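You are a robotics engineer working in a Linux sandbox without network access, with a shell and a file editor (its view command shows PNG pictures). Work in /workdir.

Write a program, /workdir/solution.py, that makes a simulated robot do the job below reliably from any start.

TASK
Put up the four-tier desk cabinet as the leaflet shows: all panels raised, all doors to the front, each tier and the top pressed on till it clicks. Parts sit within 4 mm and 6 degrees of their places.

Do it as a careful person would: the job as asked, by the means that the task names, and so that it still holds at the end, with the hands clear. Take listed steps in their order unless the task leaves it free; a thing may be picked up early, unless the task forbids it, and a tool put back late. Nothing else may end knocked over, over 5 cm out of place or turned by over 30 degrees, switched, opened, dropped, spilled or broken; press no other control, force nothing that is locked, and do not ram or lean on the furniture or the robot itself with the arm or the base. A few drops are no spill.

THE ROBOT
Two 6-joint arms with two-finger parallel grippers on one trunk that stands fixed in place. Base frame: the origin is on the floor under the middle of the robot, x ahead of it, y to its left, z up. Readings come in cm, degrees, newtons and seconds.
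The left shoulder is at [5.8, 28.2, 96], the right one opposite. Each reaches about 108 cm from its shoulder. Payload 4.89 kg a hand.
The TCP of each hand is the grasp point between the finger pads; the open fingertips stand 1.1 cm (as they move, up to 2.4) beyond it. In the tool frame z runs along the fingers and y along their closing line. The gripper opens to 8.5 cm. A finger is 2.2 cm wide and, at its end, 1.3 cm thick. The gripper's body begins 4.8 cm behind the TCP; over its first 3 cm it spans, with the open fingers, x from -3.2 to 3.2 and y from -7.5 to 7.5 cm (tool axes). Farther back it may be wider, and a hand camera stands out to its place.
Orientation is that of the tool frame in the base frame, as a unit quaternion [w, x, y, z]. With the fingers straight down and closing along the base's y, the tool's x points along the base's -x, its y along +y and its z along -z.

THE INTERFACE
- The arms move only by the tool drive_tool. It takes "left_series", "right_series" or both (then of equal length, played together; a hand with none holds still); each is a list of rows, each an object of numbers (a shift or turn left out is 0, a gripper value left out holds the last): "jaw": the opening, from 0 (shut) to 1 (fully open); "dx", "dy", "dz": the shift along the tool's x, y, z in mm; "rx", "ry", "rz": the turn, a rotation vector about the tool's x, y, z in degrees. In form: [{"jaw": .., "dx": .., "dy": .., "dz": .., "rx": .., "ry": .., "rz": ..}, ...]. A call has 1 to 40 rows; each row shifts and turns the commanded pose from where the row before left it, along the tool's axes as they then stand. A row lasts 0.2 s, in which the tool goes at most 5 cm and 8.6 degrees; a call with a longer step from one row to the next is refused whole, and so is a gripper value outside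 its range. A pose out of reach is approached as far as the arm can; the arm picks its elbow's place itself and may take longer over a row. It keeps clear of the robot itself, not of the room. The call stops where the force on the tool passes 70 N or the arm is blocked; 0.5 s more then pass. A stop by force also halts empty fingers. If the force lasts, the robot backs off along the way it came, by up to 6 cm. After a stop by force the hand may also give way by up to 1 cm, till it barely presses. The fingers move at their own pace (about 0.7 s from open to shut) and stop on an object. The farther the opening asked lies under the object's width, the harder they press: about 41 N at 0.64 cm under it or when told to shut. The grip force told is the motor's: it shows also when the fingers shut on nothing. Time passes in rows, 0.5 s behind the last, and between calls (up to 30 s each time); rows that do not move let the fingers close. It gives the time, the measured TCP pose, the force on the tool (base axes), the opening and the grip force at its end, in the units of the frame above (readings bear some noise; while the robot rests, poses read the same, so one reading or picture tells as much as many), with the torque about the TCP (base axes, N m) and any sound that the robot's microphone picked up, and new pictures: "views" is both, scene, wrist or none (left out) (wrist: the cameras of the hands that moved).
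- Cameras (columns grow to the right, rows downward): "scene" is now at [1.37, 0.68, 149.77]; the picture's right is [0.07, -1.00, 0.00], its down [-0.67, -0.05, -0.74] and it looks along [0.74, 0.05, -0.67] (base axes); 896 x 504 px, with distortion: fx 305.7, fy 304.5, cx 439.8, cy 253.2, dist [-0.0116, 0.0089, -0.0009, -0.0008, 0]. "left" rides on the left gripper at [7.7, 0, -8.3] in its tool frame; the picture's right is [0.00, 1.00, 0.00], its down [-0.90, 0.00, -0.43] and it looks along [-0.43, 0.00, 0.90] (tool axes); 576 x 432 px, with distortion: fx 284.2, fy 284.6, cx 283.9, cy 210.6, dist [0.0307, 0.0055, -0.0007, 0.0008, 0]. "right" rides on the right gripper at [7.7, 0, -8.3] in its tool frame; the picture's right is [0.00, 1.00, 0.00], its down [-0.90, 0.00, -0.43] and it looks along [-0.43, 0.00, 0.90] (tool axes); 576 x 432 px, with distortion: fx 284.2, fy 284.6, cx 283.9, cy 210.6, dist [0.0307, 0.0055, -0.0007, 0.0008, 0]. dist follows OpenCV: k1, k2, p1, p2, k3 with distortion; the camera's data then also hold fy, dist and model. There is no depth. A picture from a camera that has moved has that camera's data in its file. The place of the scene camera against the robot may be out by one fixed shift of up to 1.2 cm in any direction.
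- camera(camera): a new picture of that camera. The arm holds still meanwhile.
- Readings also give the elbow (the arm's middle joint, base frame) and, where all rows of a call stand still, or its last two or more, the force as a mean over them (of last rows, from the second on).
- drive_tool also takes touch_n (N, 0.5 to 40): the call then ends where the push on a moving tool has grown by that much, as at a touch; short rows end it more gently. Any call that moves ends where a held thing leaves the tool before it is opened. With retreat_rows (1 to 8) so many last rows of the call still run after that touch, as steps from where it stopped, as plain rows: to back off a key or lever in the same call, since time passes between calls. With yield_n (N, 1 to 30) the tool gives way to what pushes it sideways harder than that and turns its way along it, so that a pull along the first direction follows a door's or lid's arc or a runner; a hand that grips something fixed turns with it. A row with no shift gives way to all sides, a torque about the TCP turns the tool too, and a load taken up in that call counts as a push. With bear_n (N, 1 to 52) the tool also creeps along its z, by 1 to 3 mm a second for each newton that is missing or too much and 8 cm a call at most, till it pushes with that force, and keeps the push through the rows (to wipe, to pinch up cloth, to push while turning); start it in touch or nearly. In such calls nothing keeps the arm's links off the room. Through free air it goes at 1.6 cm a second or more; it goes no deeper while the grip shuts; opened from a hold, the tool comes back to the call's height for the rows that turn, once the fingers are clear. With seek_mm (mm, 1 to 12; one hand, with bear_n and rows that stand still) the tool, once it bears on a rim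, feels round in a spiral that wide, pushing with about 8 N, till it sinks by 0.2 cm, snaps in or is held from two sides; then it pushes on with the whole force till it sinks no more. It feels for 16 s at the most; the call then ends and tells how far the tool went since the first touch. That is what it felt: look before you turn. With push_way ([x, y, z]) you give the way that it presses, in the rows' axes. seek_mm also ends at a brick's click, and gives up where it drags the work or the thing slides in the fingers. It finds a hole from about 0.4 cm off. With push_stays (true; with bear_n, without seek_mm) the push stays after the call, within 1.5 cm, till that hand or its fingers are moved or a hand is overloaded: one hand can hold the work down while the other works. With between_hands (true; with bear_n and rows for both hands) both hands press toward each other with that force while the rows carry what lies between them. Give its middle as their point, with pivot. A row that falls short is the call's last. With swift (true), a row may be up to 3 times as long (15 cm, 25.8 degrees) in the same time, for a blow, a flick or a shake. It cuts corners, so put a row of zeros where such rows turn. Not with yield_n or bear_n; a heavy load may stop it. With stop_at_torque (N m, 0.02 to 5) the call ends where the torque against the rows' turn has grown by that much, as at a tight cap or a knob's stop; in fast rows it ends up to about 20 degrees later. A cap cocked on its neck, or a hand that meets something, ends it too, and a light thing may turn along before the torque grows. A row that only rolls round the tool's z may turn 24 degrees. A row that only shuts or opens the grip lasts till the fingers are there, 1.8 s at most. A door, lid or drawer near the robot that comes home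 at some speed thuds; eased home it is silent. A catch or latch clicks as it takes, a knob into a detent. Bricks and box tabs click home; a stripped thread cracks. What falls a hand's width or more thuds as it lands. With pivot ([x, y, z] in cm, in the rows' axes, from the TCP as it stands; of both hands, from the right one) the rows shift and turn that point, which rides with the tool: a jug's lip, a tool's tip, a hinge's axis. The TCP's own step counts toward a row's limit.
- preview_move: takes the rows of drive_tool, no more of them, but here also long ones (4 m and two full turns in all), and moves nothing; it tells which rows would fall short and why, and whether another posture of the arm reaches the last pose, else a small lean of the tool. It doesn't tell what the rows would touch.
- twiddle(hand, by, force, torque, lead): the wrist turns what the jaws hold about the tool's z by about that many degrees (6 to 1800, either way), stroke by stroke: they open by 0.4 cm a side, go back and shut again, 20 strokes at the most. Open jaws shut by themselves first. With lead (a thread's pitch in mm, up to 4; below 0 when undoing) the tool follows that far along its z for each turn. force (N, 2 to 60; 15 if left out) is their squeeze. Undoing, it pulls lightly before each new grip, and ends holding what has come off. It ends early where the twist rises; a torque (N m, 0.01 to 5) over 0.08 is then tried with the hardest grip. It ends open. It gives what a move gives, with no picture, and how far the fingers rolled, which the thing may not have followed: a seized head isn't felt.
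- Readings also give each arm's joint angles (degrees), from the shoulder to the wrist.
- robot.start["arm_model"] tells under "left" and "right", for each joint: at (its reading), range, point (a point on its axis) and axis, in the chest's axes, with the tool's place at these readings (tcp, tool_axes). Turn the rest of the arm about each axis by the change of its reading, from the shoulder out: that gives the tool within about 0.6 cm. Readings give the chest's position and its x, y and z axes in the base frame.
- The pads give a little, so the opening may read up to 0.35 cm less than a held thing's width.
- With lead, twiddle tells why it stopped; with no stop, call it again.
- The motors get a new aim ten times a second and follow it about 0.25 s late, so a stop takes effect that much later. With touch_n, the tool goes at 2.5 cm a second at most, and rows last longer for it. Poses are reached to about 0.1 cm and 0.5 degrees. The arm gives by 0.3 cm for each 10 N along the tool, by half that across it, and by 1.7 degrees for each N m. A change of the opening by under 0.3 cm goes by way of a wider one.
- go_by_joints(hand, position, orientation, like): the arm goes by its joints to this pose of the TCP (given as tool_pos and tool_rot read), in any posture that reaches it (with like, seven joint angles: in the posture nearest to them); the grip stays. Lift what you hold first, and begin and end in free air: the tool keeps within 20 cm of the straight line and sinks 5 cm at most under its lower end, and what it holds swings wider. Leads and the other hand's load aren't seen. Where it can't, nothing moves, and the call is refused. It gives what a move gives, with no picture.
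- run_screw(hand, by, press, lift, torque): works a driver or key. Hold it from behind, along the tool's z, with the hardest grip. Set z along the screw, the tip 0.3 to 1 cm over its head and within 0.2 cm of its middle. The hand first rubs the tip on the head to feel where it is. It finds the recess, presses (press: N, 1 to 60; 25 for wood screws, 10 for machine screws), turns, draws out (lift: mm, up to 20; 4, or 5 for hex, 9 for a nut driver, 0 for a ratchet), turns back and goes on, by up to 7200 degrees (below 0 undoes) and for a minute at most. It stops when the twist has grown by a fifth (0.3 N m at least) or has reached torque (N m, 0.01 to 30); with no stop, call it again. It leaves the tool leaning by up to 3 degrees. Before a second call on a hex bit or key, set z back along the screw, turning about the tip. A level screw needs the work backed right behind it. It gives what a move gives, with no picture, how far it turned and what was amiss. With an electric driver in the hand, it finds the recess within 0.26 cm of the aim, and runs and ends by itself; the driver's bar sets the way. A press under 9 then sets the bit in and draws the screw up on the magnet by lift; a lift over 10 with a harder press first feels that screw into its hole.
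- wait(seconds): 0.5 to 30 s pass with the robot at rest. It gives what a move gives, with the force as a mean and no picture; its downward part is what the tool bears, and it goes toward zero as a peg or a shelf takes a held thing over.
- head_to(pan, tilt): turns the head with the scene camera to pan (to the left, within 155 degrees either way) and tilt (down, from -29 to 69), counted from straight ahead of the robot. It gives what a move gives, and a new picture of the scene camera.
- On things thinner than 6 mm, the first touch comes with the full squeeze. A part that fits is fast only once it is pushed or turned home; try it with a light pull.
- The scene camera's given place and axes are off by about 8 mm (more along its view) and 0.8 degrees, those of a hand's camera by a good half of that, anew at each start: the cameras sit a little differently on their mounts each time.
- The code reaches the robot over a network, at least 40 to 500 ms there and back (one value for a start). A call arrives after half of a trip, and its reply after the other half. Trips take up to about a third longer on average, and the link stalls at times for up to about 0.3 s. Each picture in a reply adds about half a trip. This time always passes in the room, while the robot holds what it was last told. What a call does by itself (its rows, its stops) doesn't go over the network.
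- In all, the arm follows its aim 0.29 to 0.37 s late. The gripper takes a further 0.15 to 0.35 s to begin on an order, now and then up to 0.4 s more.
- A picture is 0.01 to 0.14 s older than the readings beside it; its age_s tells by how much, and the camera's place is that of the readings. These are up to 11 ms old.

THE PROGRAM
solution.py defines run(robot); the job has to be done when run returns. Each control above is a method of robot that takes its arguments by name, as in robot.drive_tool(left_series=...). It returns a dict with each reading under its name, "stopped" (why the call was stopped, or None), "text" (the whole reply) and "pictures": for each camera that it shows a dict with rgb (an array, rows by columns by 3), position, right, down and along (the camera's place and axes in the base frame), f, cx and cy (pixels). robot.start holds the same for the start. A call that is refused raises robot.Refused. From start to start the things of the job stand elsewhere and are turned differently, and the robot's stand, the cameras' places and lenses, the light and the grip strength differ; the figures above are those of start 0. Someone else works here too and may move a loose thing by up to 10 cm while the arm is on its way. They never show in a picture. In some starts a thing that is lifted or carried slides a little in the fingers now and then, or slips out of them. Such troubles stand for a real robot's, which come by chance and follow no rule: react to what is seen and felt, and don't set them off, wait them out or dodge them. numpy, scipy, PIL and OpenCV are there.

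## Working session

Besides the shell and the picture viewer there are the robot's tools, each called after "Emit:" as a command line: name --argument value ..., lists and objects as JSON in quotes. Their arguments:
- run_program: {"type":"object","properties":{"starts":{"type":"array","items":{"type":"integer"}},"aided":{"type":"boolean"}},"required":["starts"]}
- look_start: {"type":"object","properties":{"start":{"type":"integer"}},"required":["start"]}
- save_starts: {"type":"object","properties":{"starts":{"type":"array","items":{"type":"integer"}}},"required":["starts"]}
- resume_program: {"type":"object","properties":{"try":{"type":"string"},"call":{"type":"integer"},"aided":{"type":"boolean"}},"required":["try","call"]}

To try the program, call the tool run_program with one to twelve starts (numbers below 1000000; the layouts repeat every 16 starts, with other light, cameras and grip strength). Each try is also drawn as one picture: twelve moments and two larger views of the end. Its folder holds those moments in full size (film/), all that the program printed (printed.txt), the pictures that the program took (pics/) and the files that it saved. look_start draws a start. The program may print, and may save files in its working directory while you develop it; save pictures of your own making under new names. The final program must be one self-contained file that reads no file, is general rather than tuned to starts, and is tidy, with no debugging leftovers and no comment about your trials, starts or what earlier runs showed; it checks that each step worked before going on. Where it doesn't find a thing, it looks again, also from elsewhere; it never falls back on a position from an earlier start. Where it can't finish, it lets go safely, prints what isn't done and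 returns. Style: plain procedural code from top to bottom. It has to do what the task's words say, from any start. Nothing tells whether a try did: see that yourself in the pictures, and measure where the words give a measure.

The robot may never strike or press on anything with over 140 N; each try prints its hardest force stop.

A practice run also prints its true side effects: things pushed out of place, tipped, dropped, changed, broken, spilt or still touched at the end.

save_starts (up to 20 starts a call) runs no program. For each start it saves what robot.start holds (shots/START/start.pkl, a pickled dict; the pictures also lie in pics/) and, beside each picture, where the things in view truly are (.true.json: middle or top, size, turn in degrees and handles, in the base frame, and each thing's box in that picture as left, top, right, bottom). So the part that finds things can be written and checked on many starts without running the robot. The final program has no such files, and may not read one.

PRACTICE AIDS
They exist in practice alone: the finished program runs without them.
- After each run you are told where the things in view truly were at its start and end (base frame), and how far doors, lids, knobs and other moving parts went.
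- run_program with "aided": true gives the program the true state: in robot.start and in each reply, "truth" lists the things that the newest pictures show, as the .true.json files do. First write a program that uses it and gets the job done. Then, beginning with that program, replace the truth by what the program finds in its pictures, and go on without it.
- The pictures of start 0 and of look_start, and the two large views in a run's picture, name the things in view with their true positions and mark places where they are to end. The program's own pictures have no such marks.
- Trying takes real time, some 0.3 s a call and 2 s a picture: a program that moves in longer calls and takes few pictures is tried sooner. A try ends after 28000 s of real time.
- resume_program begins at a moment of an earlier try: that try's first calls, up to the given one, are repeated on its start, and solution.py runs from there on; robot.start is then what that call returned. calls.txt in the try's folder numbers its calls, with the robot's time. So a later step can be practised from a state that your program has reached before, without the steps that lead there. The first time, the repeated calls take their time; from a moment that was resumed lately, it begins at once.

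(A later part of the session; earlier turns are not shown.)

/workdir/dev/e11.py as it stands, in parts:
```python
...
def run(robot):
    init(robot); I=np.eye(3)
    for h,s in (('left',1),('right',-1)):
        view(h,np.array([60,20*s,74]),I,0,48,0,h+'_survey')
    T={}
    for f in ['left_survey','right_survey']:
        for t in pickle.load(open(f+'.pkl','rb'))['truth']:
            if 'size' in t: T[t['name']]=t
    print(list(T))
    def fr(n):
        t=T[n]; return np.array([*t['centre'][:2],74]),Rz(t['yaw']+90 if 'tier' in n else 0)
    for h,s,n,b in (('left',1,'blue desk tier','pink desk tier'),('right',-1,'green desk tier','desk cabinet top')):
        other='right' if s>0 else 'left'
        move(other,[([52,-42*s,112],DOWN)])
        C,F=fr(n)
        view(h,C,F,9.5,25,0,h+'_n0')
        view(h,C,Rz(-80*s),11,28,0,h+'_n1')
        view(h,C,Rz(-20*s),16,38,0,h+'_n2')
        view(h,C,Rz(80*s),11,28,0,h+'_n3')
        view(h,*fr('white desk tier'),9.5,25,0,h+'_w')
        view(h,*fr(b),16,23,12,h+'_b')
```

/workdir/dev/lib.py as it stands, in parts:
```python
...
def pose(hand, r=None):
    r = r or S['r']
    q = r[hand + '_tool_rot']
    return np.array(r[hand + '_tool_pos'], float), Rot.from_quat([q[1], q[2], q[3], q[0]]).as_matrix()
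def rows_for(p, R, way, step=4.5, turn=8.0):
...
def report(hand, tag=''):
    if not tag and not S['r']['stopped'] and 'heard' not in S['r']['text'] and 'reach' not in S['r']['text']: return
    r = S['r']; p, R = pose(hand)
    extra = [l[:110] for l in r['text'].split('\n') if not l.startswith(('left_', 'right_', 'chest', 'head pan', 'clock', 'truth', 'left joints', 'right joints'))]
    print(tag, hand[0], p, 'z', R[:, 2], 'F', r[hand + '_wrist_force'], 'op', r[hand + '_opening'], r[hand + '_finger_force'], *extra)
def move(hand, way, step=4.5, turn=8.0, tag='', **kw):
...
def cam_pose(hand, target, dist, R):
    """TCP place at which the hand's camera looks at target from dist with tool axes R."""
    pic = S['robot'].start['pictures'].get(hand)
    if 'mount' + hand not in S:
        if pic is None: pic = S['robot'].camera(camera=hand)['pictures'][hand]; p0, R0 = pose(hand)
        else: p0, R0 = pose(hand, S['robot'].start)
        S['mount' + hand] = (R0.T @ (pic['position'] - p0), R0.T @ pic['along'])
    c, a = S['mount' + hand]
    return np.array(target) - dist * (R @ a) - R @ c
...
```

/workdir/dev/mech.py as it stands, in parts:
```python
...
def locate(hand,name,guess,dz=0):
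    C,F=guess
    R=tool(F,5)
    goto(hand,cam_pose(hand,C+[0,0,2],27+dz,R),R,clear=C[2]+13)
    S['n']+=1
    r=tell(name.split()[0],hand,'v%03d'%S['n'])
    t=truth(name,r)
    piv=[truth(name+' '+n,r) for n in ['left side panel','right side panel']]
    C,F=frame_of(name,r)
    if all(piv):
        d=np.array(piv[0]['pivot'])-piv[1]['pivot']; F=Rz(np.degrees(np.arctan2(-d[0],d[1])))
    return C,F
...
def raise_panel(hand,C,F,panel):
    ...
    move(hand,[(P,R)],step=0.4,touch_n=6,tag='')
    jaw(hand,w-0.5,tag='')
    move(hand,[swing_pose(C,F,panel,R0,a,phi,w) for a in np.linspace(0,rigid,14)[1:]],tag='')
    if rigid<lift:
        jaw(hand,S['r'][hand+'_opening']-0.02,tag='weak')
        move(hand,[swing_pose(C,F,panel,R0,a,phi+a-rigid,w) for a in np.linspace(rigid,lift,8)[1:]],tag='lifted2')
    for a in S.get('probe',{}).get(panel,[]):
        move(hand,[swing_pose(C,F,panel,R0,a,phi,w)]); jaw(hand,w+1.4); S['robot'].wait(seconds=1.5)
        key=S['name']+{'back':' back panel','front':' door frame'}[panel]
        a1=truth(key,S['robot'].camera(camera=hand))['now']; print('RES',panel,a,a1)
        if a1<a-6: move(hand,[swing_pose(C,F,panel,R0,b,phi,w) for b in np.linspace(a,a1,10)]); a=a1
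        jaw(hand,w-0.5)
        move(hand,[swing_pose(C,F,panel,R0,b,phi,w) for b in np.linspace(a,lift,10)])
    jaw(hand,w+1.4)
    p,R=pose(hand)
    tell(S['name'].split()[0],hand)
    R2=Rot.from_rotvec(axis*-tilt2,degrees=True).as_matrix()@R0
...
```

View /workdir/pics/m1.png

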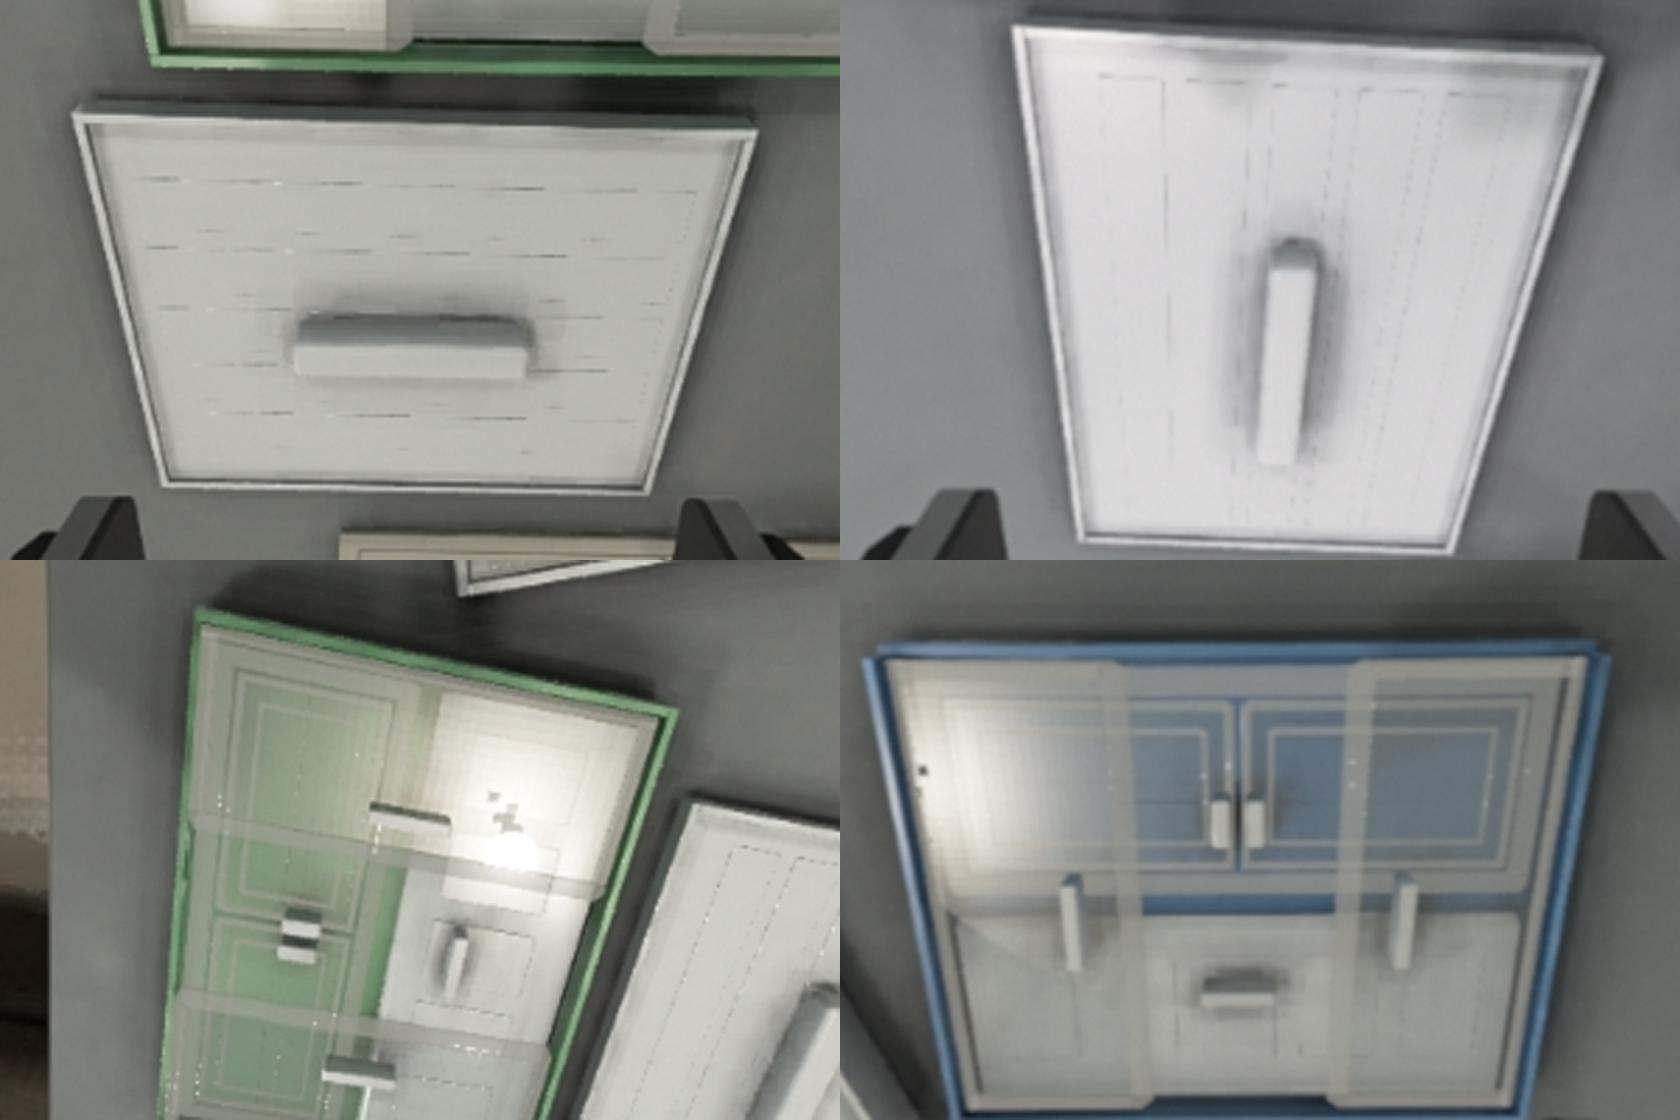

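```bash
mkdir -p /workdir/src && cd /workdir && cat > src/a_head.py <<'EOF'
"""Puts up the four-tier desk cabinet with the two arms and their hand cameras.

Lengths are in cm and angles in degrees. A frame is a pair (origin, axes). A part's frame
lies in the middle of its underside, with u to its back, v to its left and w up.
"""
import cv2
import numpy as np
from scipy.optimize import least_squares
from scipy.spatial.transform import Rotation

UP = np.array([0.0, 0.0, 1.0])
SQUARE = np.eye(3)
FINGERS_DOWN = np.diag([-1.0, 1.0, -1.0])
SIDE = {'left': 1, 'right': -1}
OTHER = {'left': 'right', 'right': 'left'}
OPEN = 8.5
CAMERA_ON_TOOL = np.array([7.7, 0.0, -8.3])
DESK_HEIGHT = 74.0  # first guess only: the desk is felt for

TIERS = ('white', 'blue', 'green', 'pink')
HALF = np.array([7.8, 10.0])
PITCH = 7.6
WALL_TOP = 8.1
FLOOR = 1.0
HANDLE = np.array([0.7, 3.6, 2.7])
# Each panel: a point on its hinge, the way it points when folded, its length and half width,
# and its tab: distance from the hinge, width along the hinge, thickness, height over the panel.
PANELS = {
    'left': dict(hinge=(0, 9.45, 1.7), inward=(0, -1, 0), length=6.4, half=7.4, tab=(4.45, 2.8, 0.5, 1.5)),
    'right': dict(hinge=(0, -9.45, 1.7), inward=(0, 1, 0), length=6.4, half=7.4, tab=(4.45, 2.8, 0.5, 1.5)),
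    'back': dict(hinge=(7.3, 0, 1.2), inward=(-1, 0, 0), length=6.9, half=9.1, tab=(4.6, 2.4, 0.5, 1.5)),
    'front': dict(hinge=(-7.3, 0, 1.2), inward=(1, 0, 0), length=6.9, half=9.1, tab=(4.25, 1.6, 1.4, 1.5)),
}
# Weights of red, green and blue that make each kind of surface stand out from the grey desk.
TINTS = {'light': (0.3, 0.4, 0.3), 'blue': (-1.0, 0.0, 1.0), 'green': (-0.7, 1.4, -0.7), 'pink': (1.2, -1.2, 0.0)}

state = {}


class Unfinished(Exception):
    """A step could not be done."""


# ---------------------------------------------------------------- geometry

def turn(axis, angle):
    return Rotation.from_rotvec(np.asarray(axis, float) * angle, degrees=True).as_matrix()


def yaw_of(axes):
    return np.degrees(np.arctan2(axes[1, 0], axes[0, 0]))


def level(x, y, z, yaw):
    return np.array([x, y, z], float), turn(UP, yaw)


def shifted(frame, change):
    """The frame after a shift and a turn, both given in its own axes."""
    origin, axes = frame
    return origin + axes @ change[:3], axes @ Rotation.from_rotvec(change[3:], degrees=True).as_matrix()


def fingertip(opening):
    """How far the fingertips stand beyond the TCP."""
    return np.sqrt(5.7 ** 2 - max(opening / 2 - 0.6, 0) ** 2) - 3.3


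def panel_axes(panel, angle):
    """Hinge point, and the ways along the panel, out of its face and along its hinge."""
    inward = np.array(PANELS[panel]['inward'], float)
    pivot = np.cross(inward, UP)
    swing = turn(pivot, angle)
    return np.array(PANELS[panel]['hinge'], float), swing @ inward, swing @ UP, pivot


EOF
cat > src/b_see.py <<'EOF'
# ---------------------------------------------------------------- pictures

def make_view(hand, picture, tool, opening):
    rgb = picture['rgb'].astype(np.float32)
    view = dict(picture, hand=hand, tool=tool, opening=opening)
    view['layers'] = {tint: rgb @ np.float32(weights) for tint, weights in TINTS.items()}
    view['glow'] = cv2.GaussianBlur(view['layers']['light'], (0, 0), 4) + 10
    return view


def camera_frame(view, mount=None):
    given = np.array(view['position'], float), np.array([view['right'], view['down'], view['along']], float).T
    return shifted(given, state['mount'][view['hand']] if mount is None else mount)


def project(view, points, mount=None):
    origin, axes = camera_frame(view, mount)
    local = (points - origin) @ axes
    depth = np.maximum(local[..., 2], 0.1)
    x, y = np.clip(local[..., 0] / depth, -1.6, 1.6), np.clip(local[..., 1] / depth, -1.6, 1.6)
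    k1, k2, p1, p2, k3 = view['dist']
    r2 = x * x + y * y
    gain = 1 + r2 * (k1 + r2 * (k2 + r2 * k3))
    column = view['f'] * (x * gain + 2 * p1 * x * y + p2 * (r2 + 2 * x * x)) + view['cx']
    row = view['fy'] * (y * gain + p1 * (r2 + 2 * y * y) + 2 * p2 * x * y) + view['cy']
    return np.stack([column, row], -1)


def sample(image, pixels):
    pixels = pixels.astype(np.float32)
    return cv2.remap(image, pixels[..., 0], pixels[..., 1], cv2.INTER_LINEAR, borderMode=cv2.BORDER_REPLICATE)


def behind_box(eye, points, frame, low, high):
    """Which points the box hides from the eye."""
    start = (eye - frame[0]) @ frame[1]
    ray = (points - eye) @ frame[1] + 1e-9
    a, b = (np.array(low) - start) / ray, (np.array(high) - start) / ray
    enter, leave = np.minimum(a, b).max(-1), np.maximum(a, b).min(-1)
    return (enter < leave) & (enter < 1) & (leave > 0)


def in_sight(view, points):
    """Which points lie in the picture and are not hidden by the hand's own fingers."""
    pixels = project(view, points)
    size = np.array(view['rgb'].shape[1::-1])
    seen = ((pixels > 5) & (pixels < size - 6)).all(-1)
    eye = camera_frame(view)[0]
    gap, tip = view['opening'] / 2, fingertip(view['opening'])
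    boxes = [((-3.5, -8, -12), (3.5, 8, -4.5))]
    for s in (1, -1):
        boxes.append(((-1.5, s * (gap - 0.3), -5), (1.5, s * (gap + 1.7), tip + 0.4)))
        boxes.append(((-2.3, s * (gap - 1.5), -5), (2.3, s * (gap + 4.0), tip - 3.0)))
    for low, high in boxes:
        seen &= ~behind_box(eye, points, view['tool'], low, high)
    return seen


# ---------------------------------------------------------------- the parts' edges

def face_edges(middle, first, second, tint):
    """The four edges of a rectangular face, given by its middle and two half sides."""
    return [(middle + s * a - b, middle + s * a + b, -s * a, tint)
            for a, b in ((first, second), (second, first)) for s in (1, -1)]


def panel_edges(panel, angle, eye):
    """Edges that show a panel at this angle: its tab and, once it is off the tray, its rim."""
    hinge, along, out, pivot = panel_axes(panel, angle)
    length, half = PANELS[panel]['length'], PANELS[panel]['half']
    distance, width, thickness, height = PANELS[panel]['tab']
    if angle < 45:
        edges = face_edges(hinge + distance * along + height * out, thickness / 2 * along, width / 2 * pivot, 'light')
    elif panel == 'back':
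        edges = []
    else:
        middle = hinge + (distance + thickness / 2) * along + (height + 0.2) / 2 * out
        edges = face_edges(middle, (height - 0.2) / 2 * out, width / 2 * pivot, 'light')
        edges = edges[:1] + edges[2:]
    if angle > 20:
        away = -1 if (eye - hinge) @ out > 0 else 1
        end = hinge + length * along + 0.2 * away * out
        edges.append((end - half * pivot, end + half * pivot, -away * out, 'light'))
    return edges


def part_edges(name, angles, eye):
    """Edges of a part as (end, end, way into the brighter face, tint), for an eye in its frame."""
    u, v = np.array([1.0, 0, 0]), np.array([0, 1.0, 0])
    if name == 'top':
        return (face_edges(TOP_RIM * UP, HALF[0] * u, HALF[1] * v, 'light')
                + face_edges(HANDLE[2] * UP, HANDLE[0] * u, HANDLE[1] * v, 'light'))
    edges = []
    for panel, (a, b, inward, _) in zip(('back', 'front', 'left', 'right'), face_edges(0 * UP, HALF[0] * u, HALF[1] * v, '')):
        facing = (eye - a) @ inward < 0
        if angles[panel] > 45 and not facing and panel != 'front':
            continue
        rim = (FRONT_RIM if panel == 'front' else RIM) * UP
        if name == 'white':
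            edges.append((a + rim, b + rim, inward, 'light'))
        else:
            edges.append((a, b, inward - 50 * UP * -1, name) if facing else (a + rim, b + rim, inward, name))
    for panel, angle in angles.items():
        edges += panel_edges(panel, angle, eye)
    return edges


def edge_points(edges, spacing=0.5):
    """Points along the edges, with each one's way along its edge, way inward, tint and edge number."""
    rows = []
    for number, (a, b, inward, tint) in enumerate(edges):
        length = np.linalg.norm(b - a)
        count = max(1, int(length / spacing))
        margin = min(0.5, 0.2 + 0.03 * length) / length
        for share in np.linspace(margin, 1 - margin, count + 2)[1:-1] if length < 1 else np.linspace(margin, 1 - margin, count):
            rows.append((a + share * (b - a), (b - a) / length, inward / np.linalg.norm(inward), tint, number))
    return [np.array(column) for column in zip(*rows)]


def find_edges(view, frame, edges, reach):
    """Looks across each visible edge point, up to reach pixels, for the step that it should make."""
    local, along, inward, tints, numbers = edge_points(edges)
    points = frame[0] + local @ frame[1].T
    pixels = project(view, points)
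    tangent = project(view, points + 0.05 * along @ frame[1].T) - pixels
    tangent /= np.linalg.norm(tangent, axis=1, keepdims=True) + 1e-9
    normal = tangent[:, ::-1] * [1, -1]
    normal *= np.sign(((project(view, points + 0.05 * inward @ frame[1].T) - pixels) * normal).sum(1))[:, None]
    steps = np.arange(-reach - 1.5, reach + 1.6, 0.5)
    grid = pixels[:, None] + steps[:, None] * normal[:, None]
    profile = np.zeros(grid.shape[:2])
    for tint in set(tints):
        own = tints == tint
        profile[own] = sum(sample(view['layers'][tint], grid[own] + k * tangent[own, None]) for k in (-1.2, 0, 1.2)) / 3
    slope = (profile[:, 4:] + profile[:, 3:-1] - profile[:, 1:-3] - profile[:, :-4]) / 3 / sample(view['glow'], pixels[:, None])
    left, middle, right = slope[:, :-2], slope[:, 1:-1], slope[:, 2:]
    offsets = steps[3:-3]
    merit = np.where((middle >= left) & (middle > right), middle, 0) * np.exp(-0.5 * (offsets / reach) ** 2)
    best = np.arange(len(points)), merit.argmax(1)
    offset = offsets[best[1]] + 0.25 * np.clip((right - left)[best] / np.maximum((2 * middle - left - right)[best], 1e-9), -1, 1)
    strength = np.where(merit[best] > 0, middle[best], 0)
    seen = in_sight(view, points)
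    found = dict(local=local, pixel=pixels + offset[:, None] * normal, normal=normal, offset=offset, number=numbers,
                 weight=np.clip((strength - 0.01) / 0.04, 0, 1))
    return {key: value[seen] for key, value in found.items()}


def edges_in_view(view, name, frame, angles):
    return part_edges(name, angles, (camera_frame(view)[0] - frame[0]) @ frame[1])


def misfit(view, frame, found, mount=None):
    """Weighted distance in pixels between the model's edge points and the steps found."""
    pixels = project(view, frame[0] + found['local'] @ frame[1].T, mount)
    return ((pixels - found['pixel']) * found['normal']).sum(1) * found['weight']


def support(found):
    """Share of the visible edge points that have their step where it belongs."""
    return (found['weight'] * (np.abs(found['offset']) < 1.2)).sum() / max(len(found['weight']), 20)


def fit_part(view, name, frame, angles, slack=(2, 2, 0, 0, 0, 10)):
    """Moves the frame till the part's edges lie on the picture's; slack tells how freely in each of its six ways."""
    slack = np.array(slack, float)
    change = np.zeros(6)
    for reach in (5, 3, 2, 2):
        now = shifted(frame, change * slack)
        found = find_edges(view, now, edges_in_view(view, name, now, angles), reach)
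        change = least_squares(lambda c: np.append(misfit(view, shifted(frame, c * slack), found), c),
                               change, loss='cauchy', f_scale=reach / 4, max_nfev=15).x
    now = shifted(frame, change * slack)
    return now, support(find_edges(view, now, edges_in_view(view, name, now, angles), 2))


RIM, FRONT_RIM, TOP_RIM = 2.4, 1.3, 1.1
EOF
cat > dev/data.py <<'EOF'
import pickle, sys, glob
exec(open('/workdir/src/a_head.py').read()); exec(open('/workdir/src/b_see.py').read())
np.set_printoptions(precision=2, suppress=True, linewidth=200)
FLAT=dict(left=0,right=0,back=0,front=0)
state['mount']={'left':np.zeros(6),'right':np.zeros(6)}
def tname(n): return 'desk cabinet top' if n=='top' else n+' desk tier'
def load(f,hand=None):
    d=pickle.load(open(f,'rb')); st=d['state']
    if hand is None: hand=min(SIDE,key=lambda h:np.linalg.norm(np.array(st[h+'_tool_pos'])-d['pic']['position']))
    q=st[hand+'_tool_rot']
    v=make_view(hand,d['pic'],(np.array(st[hand+'_tool_pos']),Rotation.from_quat([*q[1:],q[0]]).as_matrix()),st[hand+'_opening'])
    v['truth']={t['name']:t for t in d['truth']}; v['file']=f
    return v
def true_frame(T,n):
    t=T.get(tname(n))
    if t is None: return None
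    c=np.array(t['centre'][:2]); yaw=t['yaw']+90
    p=[T.get(tname(n)+' '+k) for k in ('left side panel','right side panel')]
    if all(p):
        d=np.array(p[0]['pivot'])-p[1]['pivot']; y2=np.degrees(np.arctan2(-d[0],d[1])); yaw=np.clip(y2,yaw-.5,yaw+.5)
        c=(c+np.array(p[0]['pivot'][:2])+p[1]['pivot'][:2])/3
    return level(*c,t['centre'][2]-(1.3 if n=='top' else 1.2),yaw)
def true_angles(T,n):
    return {k:(T.get(tname(n)+' '+m) or {}).get('now',0) for k,m in dict(left='left side panel',right='right side panel',back='back panel',front='door frame').items()}
def draw(v,items,s=3,box=None):
    im=cv2.resize(v['rgb'][:,:,::-1],None,fx=s,fy=s,interpolation=cv2.INTER_CUBIC)
    allp=[]
    for n,fr,ang in items:
        f=find_edges(v,fr,edges_in_view(v,n,fr,ang),2)
        if not len(f['local']): continue
        px=project(v,fr[0]+f['local']@fr[1].T); allp.append(px)
        for p,w,o in zip(px,f['weight'],f['offset']):
            cv2.circle(im,tuple(np.round(((p+.5)*s-.5)*16).astype(int)),24,(0,200,0) if w>.5 and abs(o)<1.2 else (0,0,255),-1,cv2.LINE_AA,4)
    if box is not None:
        c=np.vstack(allp).mean(0); x0=int(np.clip(c[0]-box[0]/2,0,576-box[0])); y0=int(np.clip(c[1]-box[1]/2,0,432-box[1]))
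        im=im[int(y0*s):int(y0*s)+int(box[1]*s),int(x0*s):int(x0*s)+int(box[0]*s)]
    return im
def sheet(ims,cols,name='/workdir/pics/m1.png'):
    ims=ims+[np.zeros_like(ims[0])]*(-len(ims)%cols)
    cv2.imwrite(name,np.vstack([np.hstack(ims[i:i+cols]) for i in range(0,len(ims),cols)]))
EOF
cat > dev/t1.py <<'EOF'
exec(open('/workdir/dev/data.py').read())
def bundle(obs,frames,mount,prior=True):
    names=list(frames)
    def unpack(x): return x[:6],{n:shifted(frames[n],np.array([*x[6+3*i:8+3*i],0,0,0,x[8+3*i]])) for i,n in enumerate(names)}
    x=np.append(mount,np.zeros(3*len(names))); h=obs[0][0]['hand']
    for reach in (8,5,3,2,2):
        m,fr=unpack(x); state['mount'][h]=m
        F=[find_edges(v,fr[n],edges_in_view(v,n,fr[n],FLAT),reach) for v,n in obs]
        def res(x):
            m,fr=unpack(x)
            return np.concatenate([misfit(v,fr[n],f,m) for (v,n),f in zip(obs,F)]+[x[:6]*.5])
        r=least_squares(res,x,loss='cauchy',f_scale=reach/4,max_nfev=15); x=r.x
    m,fr=unpack(x); state['mount'][h]=m
    return m,fr,F,r
if __name__=='__main__':
  out={}
  for s in [1,2,4,7,9,12]:
    for h,n in (('left','blue'),('right','green')):
        V=[load('/workdir/runs/013_start%d/%s_%s.pkl'%(s,h,k)) for k in ['survey','n0','n1','n2','n3','w','b']]
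        T={}; [T.update(v['truth']) for v in V]
        b='pink' if h=='left' else 'top'
        frames={k:true_frame(T,k) for k in (n,'white',b)}
        for k in frames: frames[k][0][2]=74
        obs=[(v,n) for v in V[:5]]+[(V[5],'white'),(V[6],b),(V[0],b),(V[0],'white')]
        m,fr,F,r=bundle(obs,frames,np.zeros(6))
        print(s,h,m,'sup',np.array([support(f) for f in F]),*[np.append((fr[k][0]-frames[k][0])[:2],yaw_of(fr[k][1])-yaw_of(frames[k][1])) for k in fr])
        out[s,h]=(m,fr)
        if s==9 : sheet([draw(v,[(k,fr[k],FLAT)],2.6,(320,240)) for v,k in [obs[1],obs[2],obs[5],obs[6]]],2,'/workdir/pics/m_%s.png'%h)
  pickle.dump(out,open('/workdir/dev/cal13.pkl','wb'))
EOF
time python dev/t1.py
```

```text
1 left [ 0.03  0.15 -0.87 -0.04  0.13  0.02] sup [0.99 0.96 0.99 0.98 0.98 0.97 0.92 0.85 0.94] [-0.1   0.03 -0.01] [-0.14  0.07  0.02] [-0.08  0.05  0.02]
1 right [ 0.09 -0.18  0.32  0.63  0.25 -0.3 ] sup [0.91 0.95 0.99 0.97 0.96 0.97 0.82 0.9  0.96] [-0.06  0.03 -0.07] [-0.08 -0.02 -0.11] [-0.05 -0.02 -0.35]
2 left [-0.01 -0.63  0.72 -0.58  0.28  0.14] sup [0.99 0.96 0.97 0.97 0.99 0.99 0.93 0.91 0.98] [-0.06 -0.08  0.12] [-0.07 -0.1   0.14] [-0.07 -0.1  -0.02]
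2 right [-0.02 -0.54 -0.58  0.04  0.74 -0.1 ] sup [0.93 0.97 0.99 0.98 0.95 0.97 0.97 0.97 0.97] [-0.03  0.02  0.02] [-0.09 -0.02  0.01] [-0.04 -0.01 -0.32]
4 left [-0.04 -0.12  0.64  0.26  0.07 -0.81] sup [0.99 0.96 0.97 0.98 0.97 0.96 0.93 0.9  0.94] [ 0.09 -0.08  0.17] [ 0.07 -0.08 -0.02] [ 0.12 -0.03 -0.23]
4 right [ 0.1   0.24 -0.18  0.19  0.24 -0.34] sup [0.88 0.93 0.98 0.91 0.94 0.92 0.81 0.77 0.94] [ 0.04 -0.03  0.13] [-0.02 -0.04  0.09] [0.04 0.01 0.17]
7 left [-0.02 -0.13  0.47  0.16 -0.36 -0.11] sup [0.99 0.98 0.98 0.98 0.99 0.98 0.94 0.92 0.99] [0.02 0.07 0.07] [0.02 0.07 0.15] [0.05 0.04 0.33]
7 right [-0.39  0.59  0.11  0.15 -0.36  0.03] sup [0.95 0.96 1.   0.98 0.97 0.96 0.98 0.97 0.98] [-0.01 -0.   -0.02] [ 0.01  0.   -0.09] [ 0.11  0.01 -0.14]
9 left [-0.05 -0.26 -0.    0.44  0.29  0.11] sup [1.   0.98 0.98 0.98 0.99 0.98 0.94 0.91 0.96] [-0.12 -0.01  0.04] [-0.14 -0.02  0.2 ] [-0.07 -0.02 -0.01]
9 right [-0.02 -0.2  -0.94  0.02  0.68 -0.24] sup [0.96 0.94 1.   1.   0.97 0.98 0.85 0.95 0.98] [ 0.01  0.01 -0.03] [-0.05 -0.01  0.04] [ 0.01 -0.01  0.16]
12 left [ 0.14 -0.01  0.69  0.54  0.05 -0.31] sup [0.96 0.97 0.98 0.96 0.99 0.97 0.94 0.88 0.97] [ 0.07 -0.05 -0.05] [ 0.03  0.01 -0.04] [ 0.1   0.01 -0.21]
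12 right [-0.03 -0.07  0.31 -0.66  0.29  0.31] sup [0.93 0.95 0.98 0.96 0.96 0.95 0.82 0.85 0.98] [-0.04 -0.03  0.12] [-0.07  0.03 -0.05] [ 0.03 -0.01  0.12]
real	0m10.338s
user	0m17.315s
sys	0m0.322s
```

```bash
cd /workdir && python -c "
import cv2,numpy as np
a=cv2.imread('pics/m_right.png'); cv2.imwrite('pics/m1.png',a)
" && cat > dev/t2.py <<'EOF'
exec(open('/workdir/dev/data.py').read())
cal=pickle.load(open('/workdir/dev/cal13.pkl','rb'))
# per-edge residual in cm, by kind of view
import collections
R=collections.defaultdict(list)
for (s,h),(m,fr) in cal.items():
    state['mount'][h]=m
    n='blue' if h=='left' else 'green'; b='pink' if h=='left' else 'top'
    for k,p in [('survey',n),('n0',n),('n1',n),('n2',n),('n3',n),('w','white'),('b',b),('survey',b)]:
        v=load('/workdir/runs/013_start%d/%s_%s.pkl'%(s,h,k))
        f=find_edges(v,fr[p],edges_in_view(v,p,fr[p],FLAT),3)
        for e in set(f['number']):
            o=(f['number']==e)&(f['weight']>.5)
            R[h,k,p,e].append(np.median(f['offset'][o]) if o.sum() else np.nan)
keys=list(dict.fromkeys(k[:3] for k in R))
import warnings; warnings.simplefilter('ignore')
for k in keys: print('%-28s'%' '.join(k),' '.join('%5.1f'%np.nanmedian(R[k+(e,)]) if k+(e,) in R else '     ' for e in range(20)))
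EOF
python dev/t2.py
```

```text
left survey blue              -0.1  -0.1  -0.4  -0.5  -0.1   0.2  -0.2   0.8   0.2  -0.1   0.7  -0.2  -0.5   0.7   0.3  -0.0   0.7  -0.1  -0.1   0.3
left n0 blue                  -0.0   0.4  -0.1   0.0   0.1   0.2   0.2   0.6   0.6   0.1   0.5   0.1  -0.4   0.6   0.8   0.1   0.4  -0.0   0.5   0.6
left n1 blue                  -0.1  -0.3   0.3   0.2   0.5  -0.1  -0.2   0.6  -0.0   0.3   0.7  -0.3   0.2   0.9  -0.0   0.7   0.3   0.4   0.6  -0.2
left n2 blue                   0.0   0.4  -0.4   0.0   0.2  -0.0  -0.2   0.6   0.2   0.2   0.5  -0.1  -0.5   0.7   0.4   0.1   0.6  -0.1   0.2   0.2
left n3 blue                  -0.1  -0.1   0.3   0.2  -0.4   0.5  -0.3   0.5   0.7  -0.3   0.2  -0.2  -0.1   0.4   0.9  -0.4   0.1   0.4  -0.4   0.8
left w white                  -0.1  -0.0   0.1   0.1  -0.2   0.2   0.5   0.2   0.6   0.1   0.0   0.6   0.0   0.3   0.9   0.1   0.1   0.5   0.2   0.7
left b pink                   -0.0   0.0  -0.0   0.0   0.1   0.3  -0.2   0.5   0.5   0.1   0.4   0.0  -0.5   0.7   0.8   0.1   0.5  -0.2   0.3   0.5
left survey pink              -0.0   0.3  -0.6  -0.5  -0.1   0.0  -0.5   0.6   0.2  -0.0   0.6  -0.4  -0.9   0.5   0.8   0.1   0.5  -0.6   0.0   0.1
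right survey green            -0.2  -0.1  -0.5  -0.2  -0.3   0.3  -0.2   0.7  -0.0   0.1   0.5   0.1  -0.3   0.6   0.3   0.4   0.3   0.3   0.4   0.4
right n0 green                 0.0   0.5   0.0   0.3  -0.2   0.2  -0.1   0.6   0.4   0.2   0.3   0.2  -0.5   0.8   0.7   nan   0.5   0.2   0.3   0.9
right n1 green                -0.0  -0.3   0.1   0.1  -0.5   0.5  -0.1   0.5   0.8  -0.6   0.5  -0.3  -0.7   0.5   1.2  -0.5   0.1   0.2  -0.8   0.8
right n2 green                -0.2   0.5  -0.2  -0.4  -0.4   0.2  -0.2   0.7   0.3  -0.1   0.5  -0.2  -0.5   0.7   0.6  -0.1   0.6  -0.1  -0.2   0.4
right n3 green                -0.1  -0.2   0.0   0.3   0.5  -0.2   0.5   nan  -0.3   0.5   0.5  -0.2  -0.2   0.6  -0.3   0.7   0.1   0.4   0.7  -0.4
right w white                 -0.1   0.1   0.1   0.3  -2.4   0.3   0.5   0.1   0.4   0.2  -0.1   0.7  -0.0   0.3   0.7   0.1   0.2   0.6   0.2   0.9
right b top                   -0.3   0.0  -0.2  -0.3   1.8  -1.6  -2.6   nan                                                                        
right survey top              -0.2  -0.4  -0.1  -0.2   1.1  -0.9  -1.8  -1.6                                                                        
```

View /workdir/pics/m1.png

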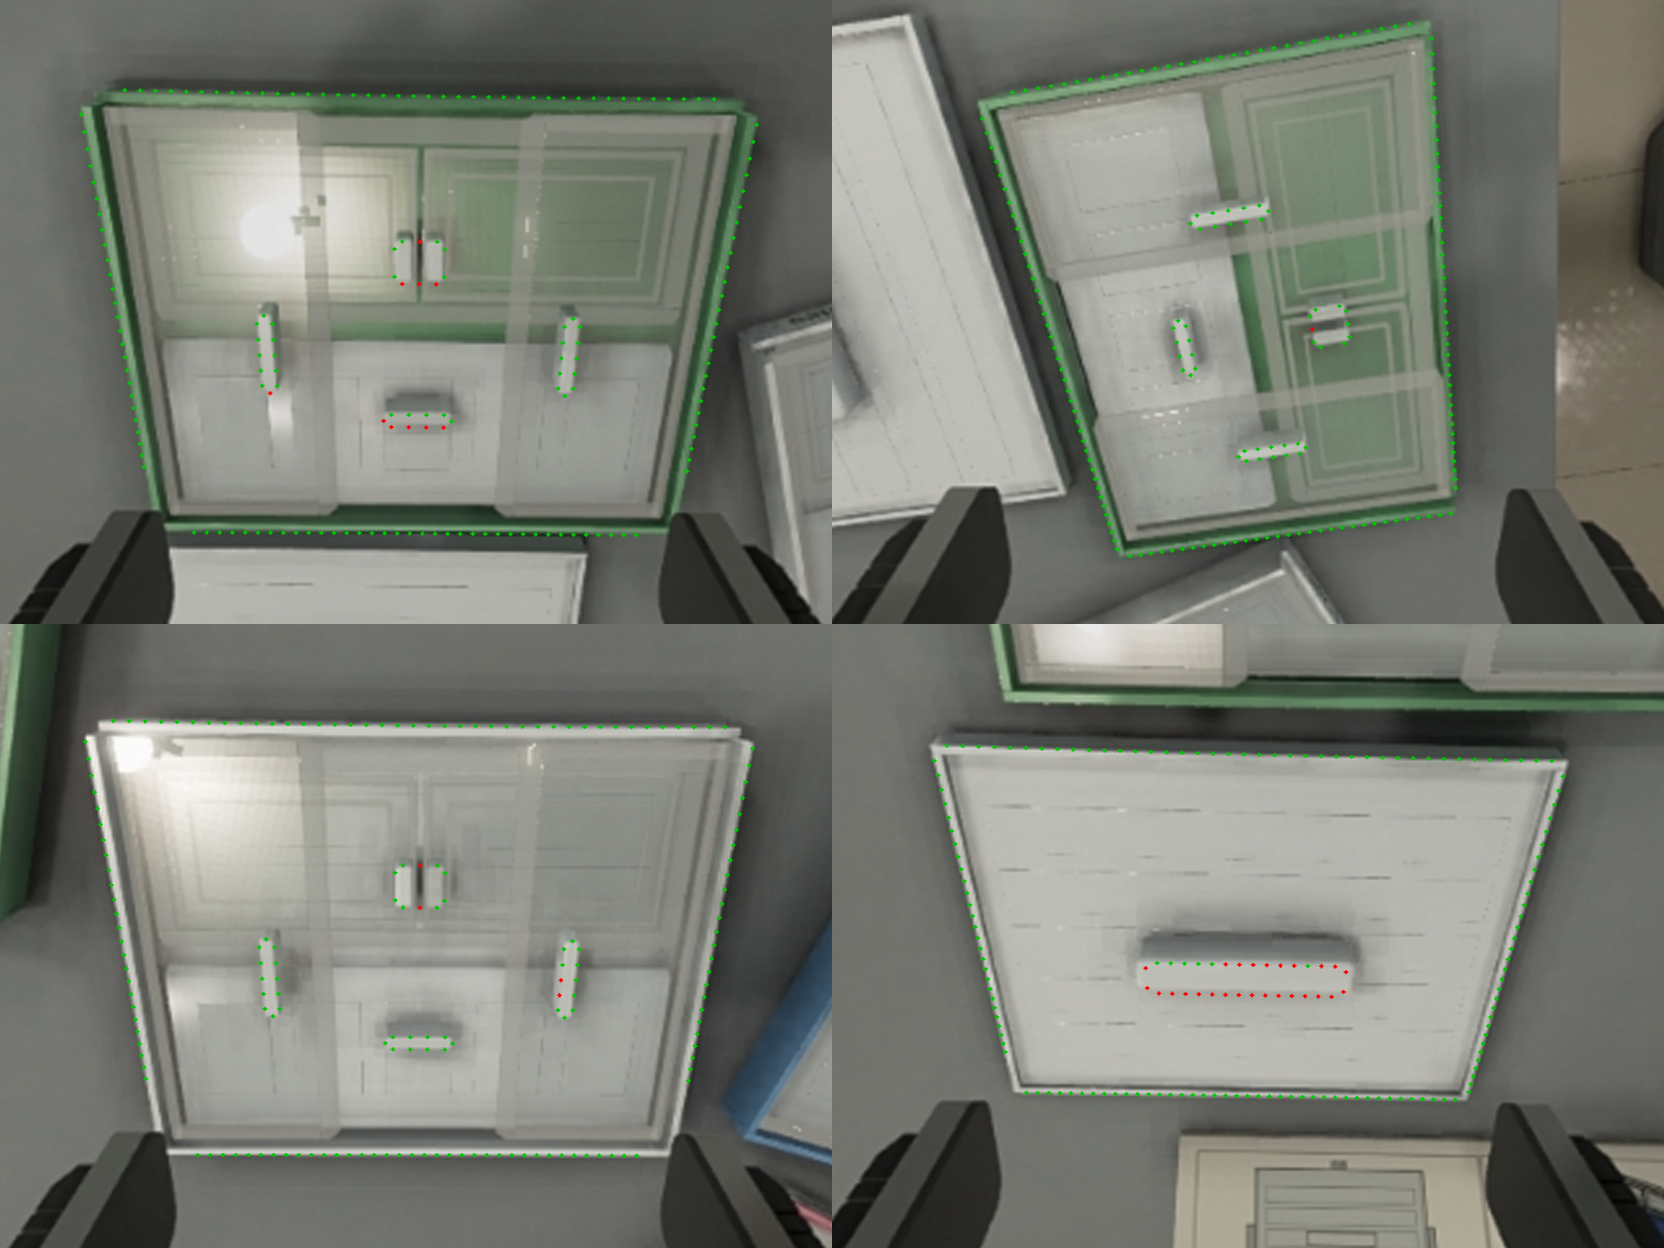

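```bash
cd /workdir && cat > dev/t3.py <<'EOF'
exec(open('/workdir/dev/data.py').read())
cal=pickle.load(open('/workdir/dev/cal13.pkl','rb'))
# ortho crops of the handle at an assumed height, in the top's frame
ims=[]
for s in [9,7,12]:
    m,fr=cal[s,'right']; state['mount']['right']=m
    for k in ['b','survey','n1','n3','n2']:
        v=load('/workdir/runs/013_start%d/right_%s.pkl'%(s,k))
        g=np.stack(np.meshgrid(np.arange(-3,3,.02),np.arange(-6,6,.02),indexing='ij'),-1); g=np.dstack([g,np.full(g.shape[:2],2.7)])
        P=fr['top'][0]+g@fr['top'][1].T
        im=cv2.remap(v['rgb'][:,:,::-1].copy(),*project(v,P).astype(np.float32).transpose(2,0,1),cv2.INTER_CUBIC)
        for a in (-4,4):
            for b in (-.7,.7): cv2.circle(im,(int((a+6)*50),int((b+3)*50)),2,(0,0,255),-1)
        ims.append(im)
sheet([ims[i+5*j] for i in range(5) for j in range(3)],3)
EOF
python dev/t3.py
```

```text
(no output)
```

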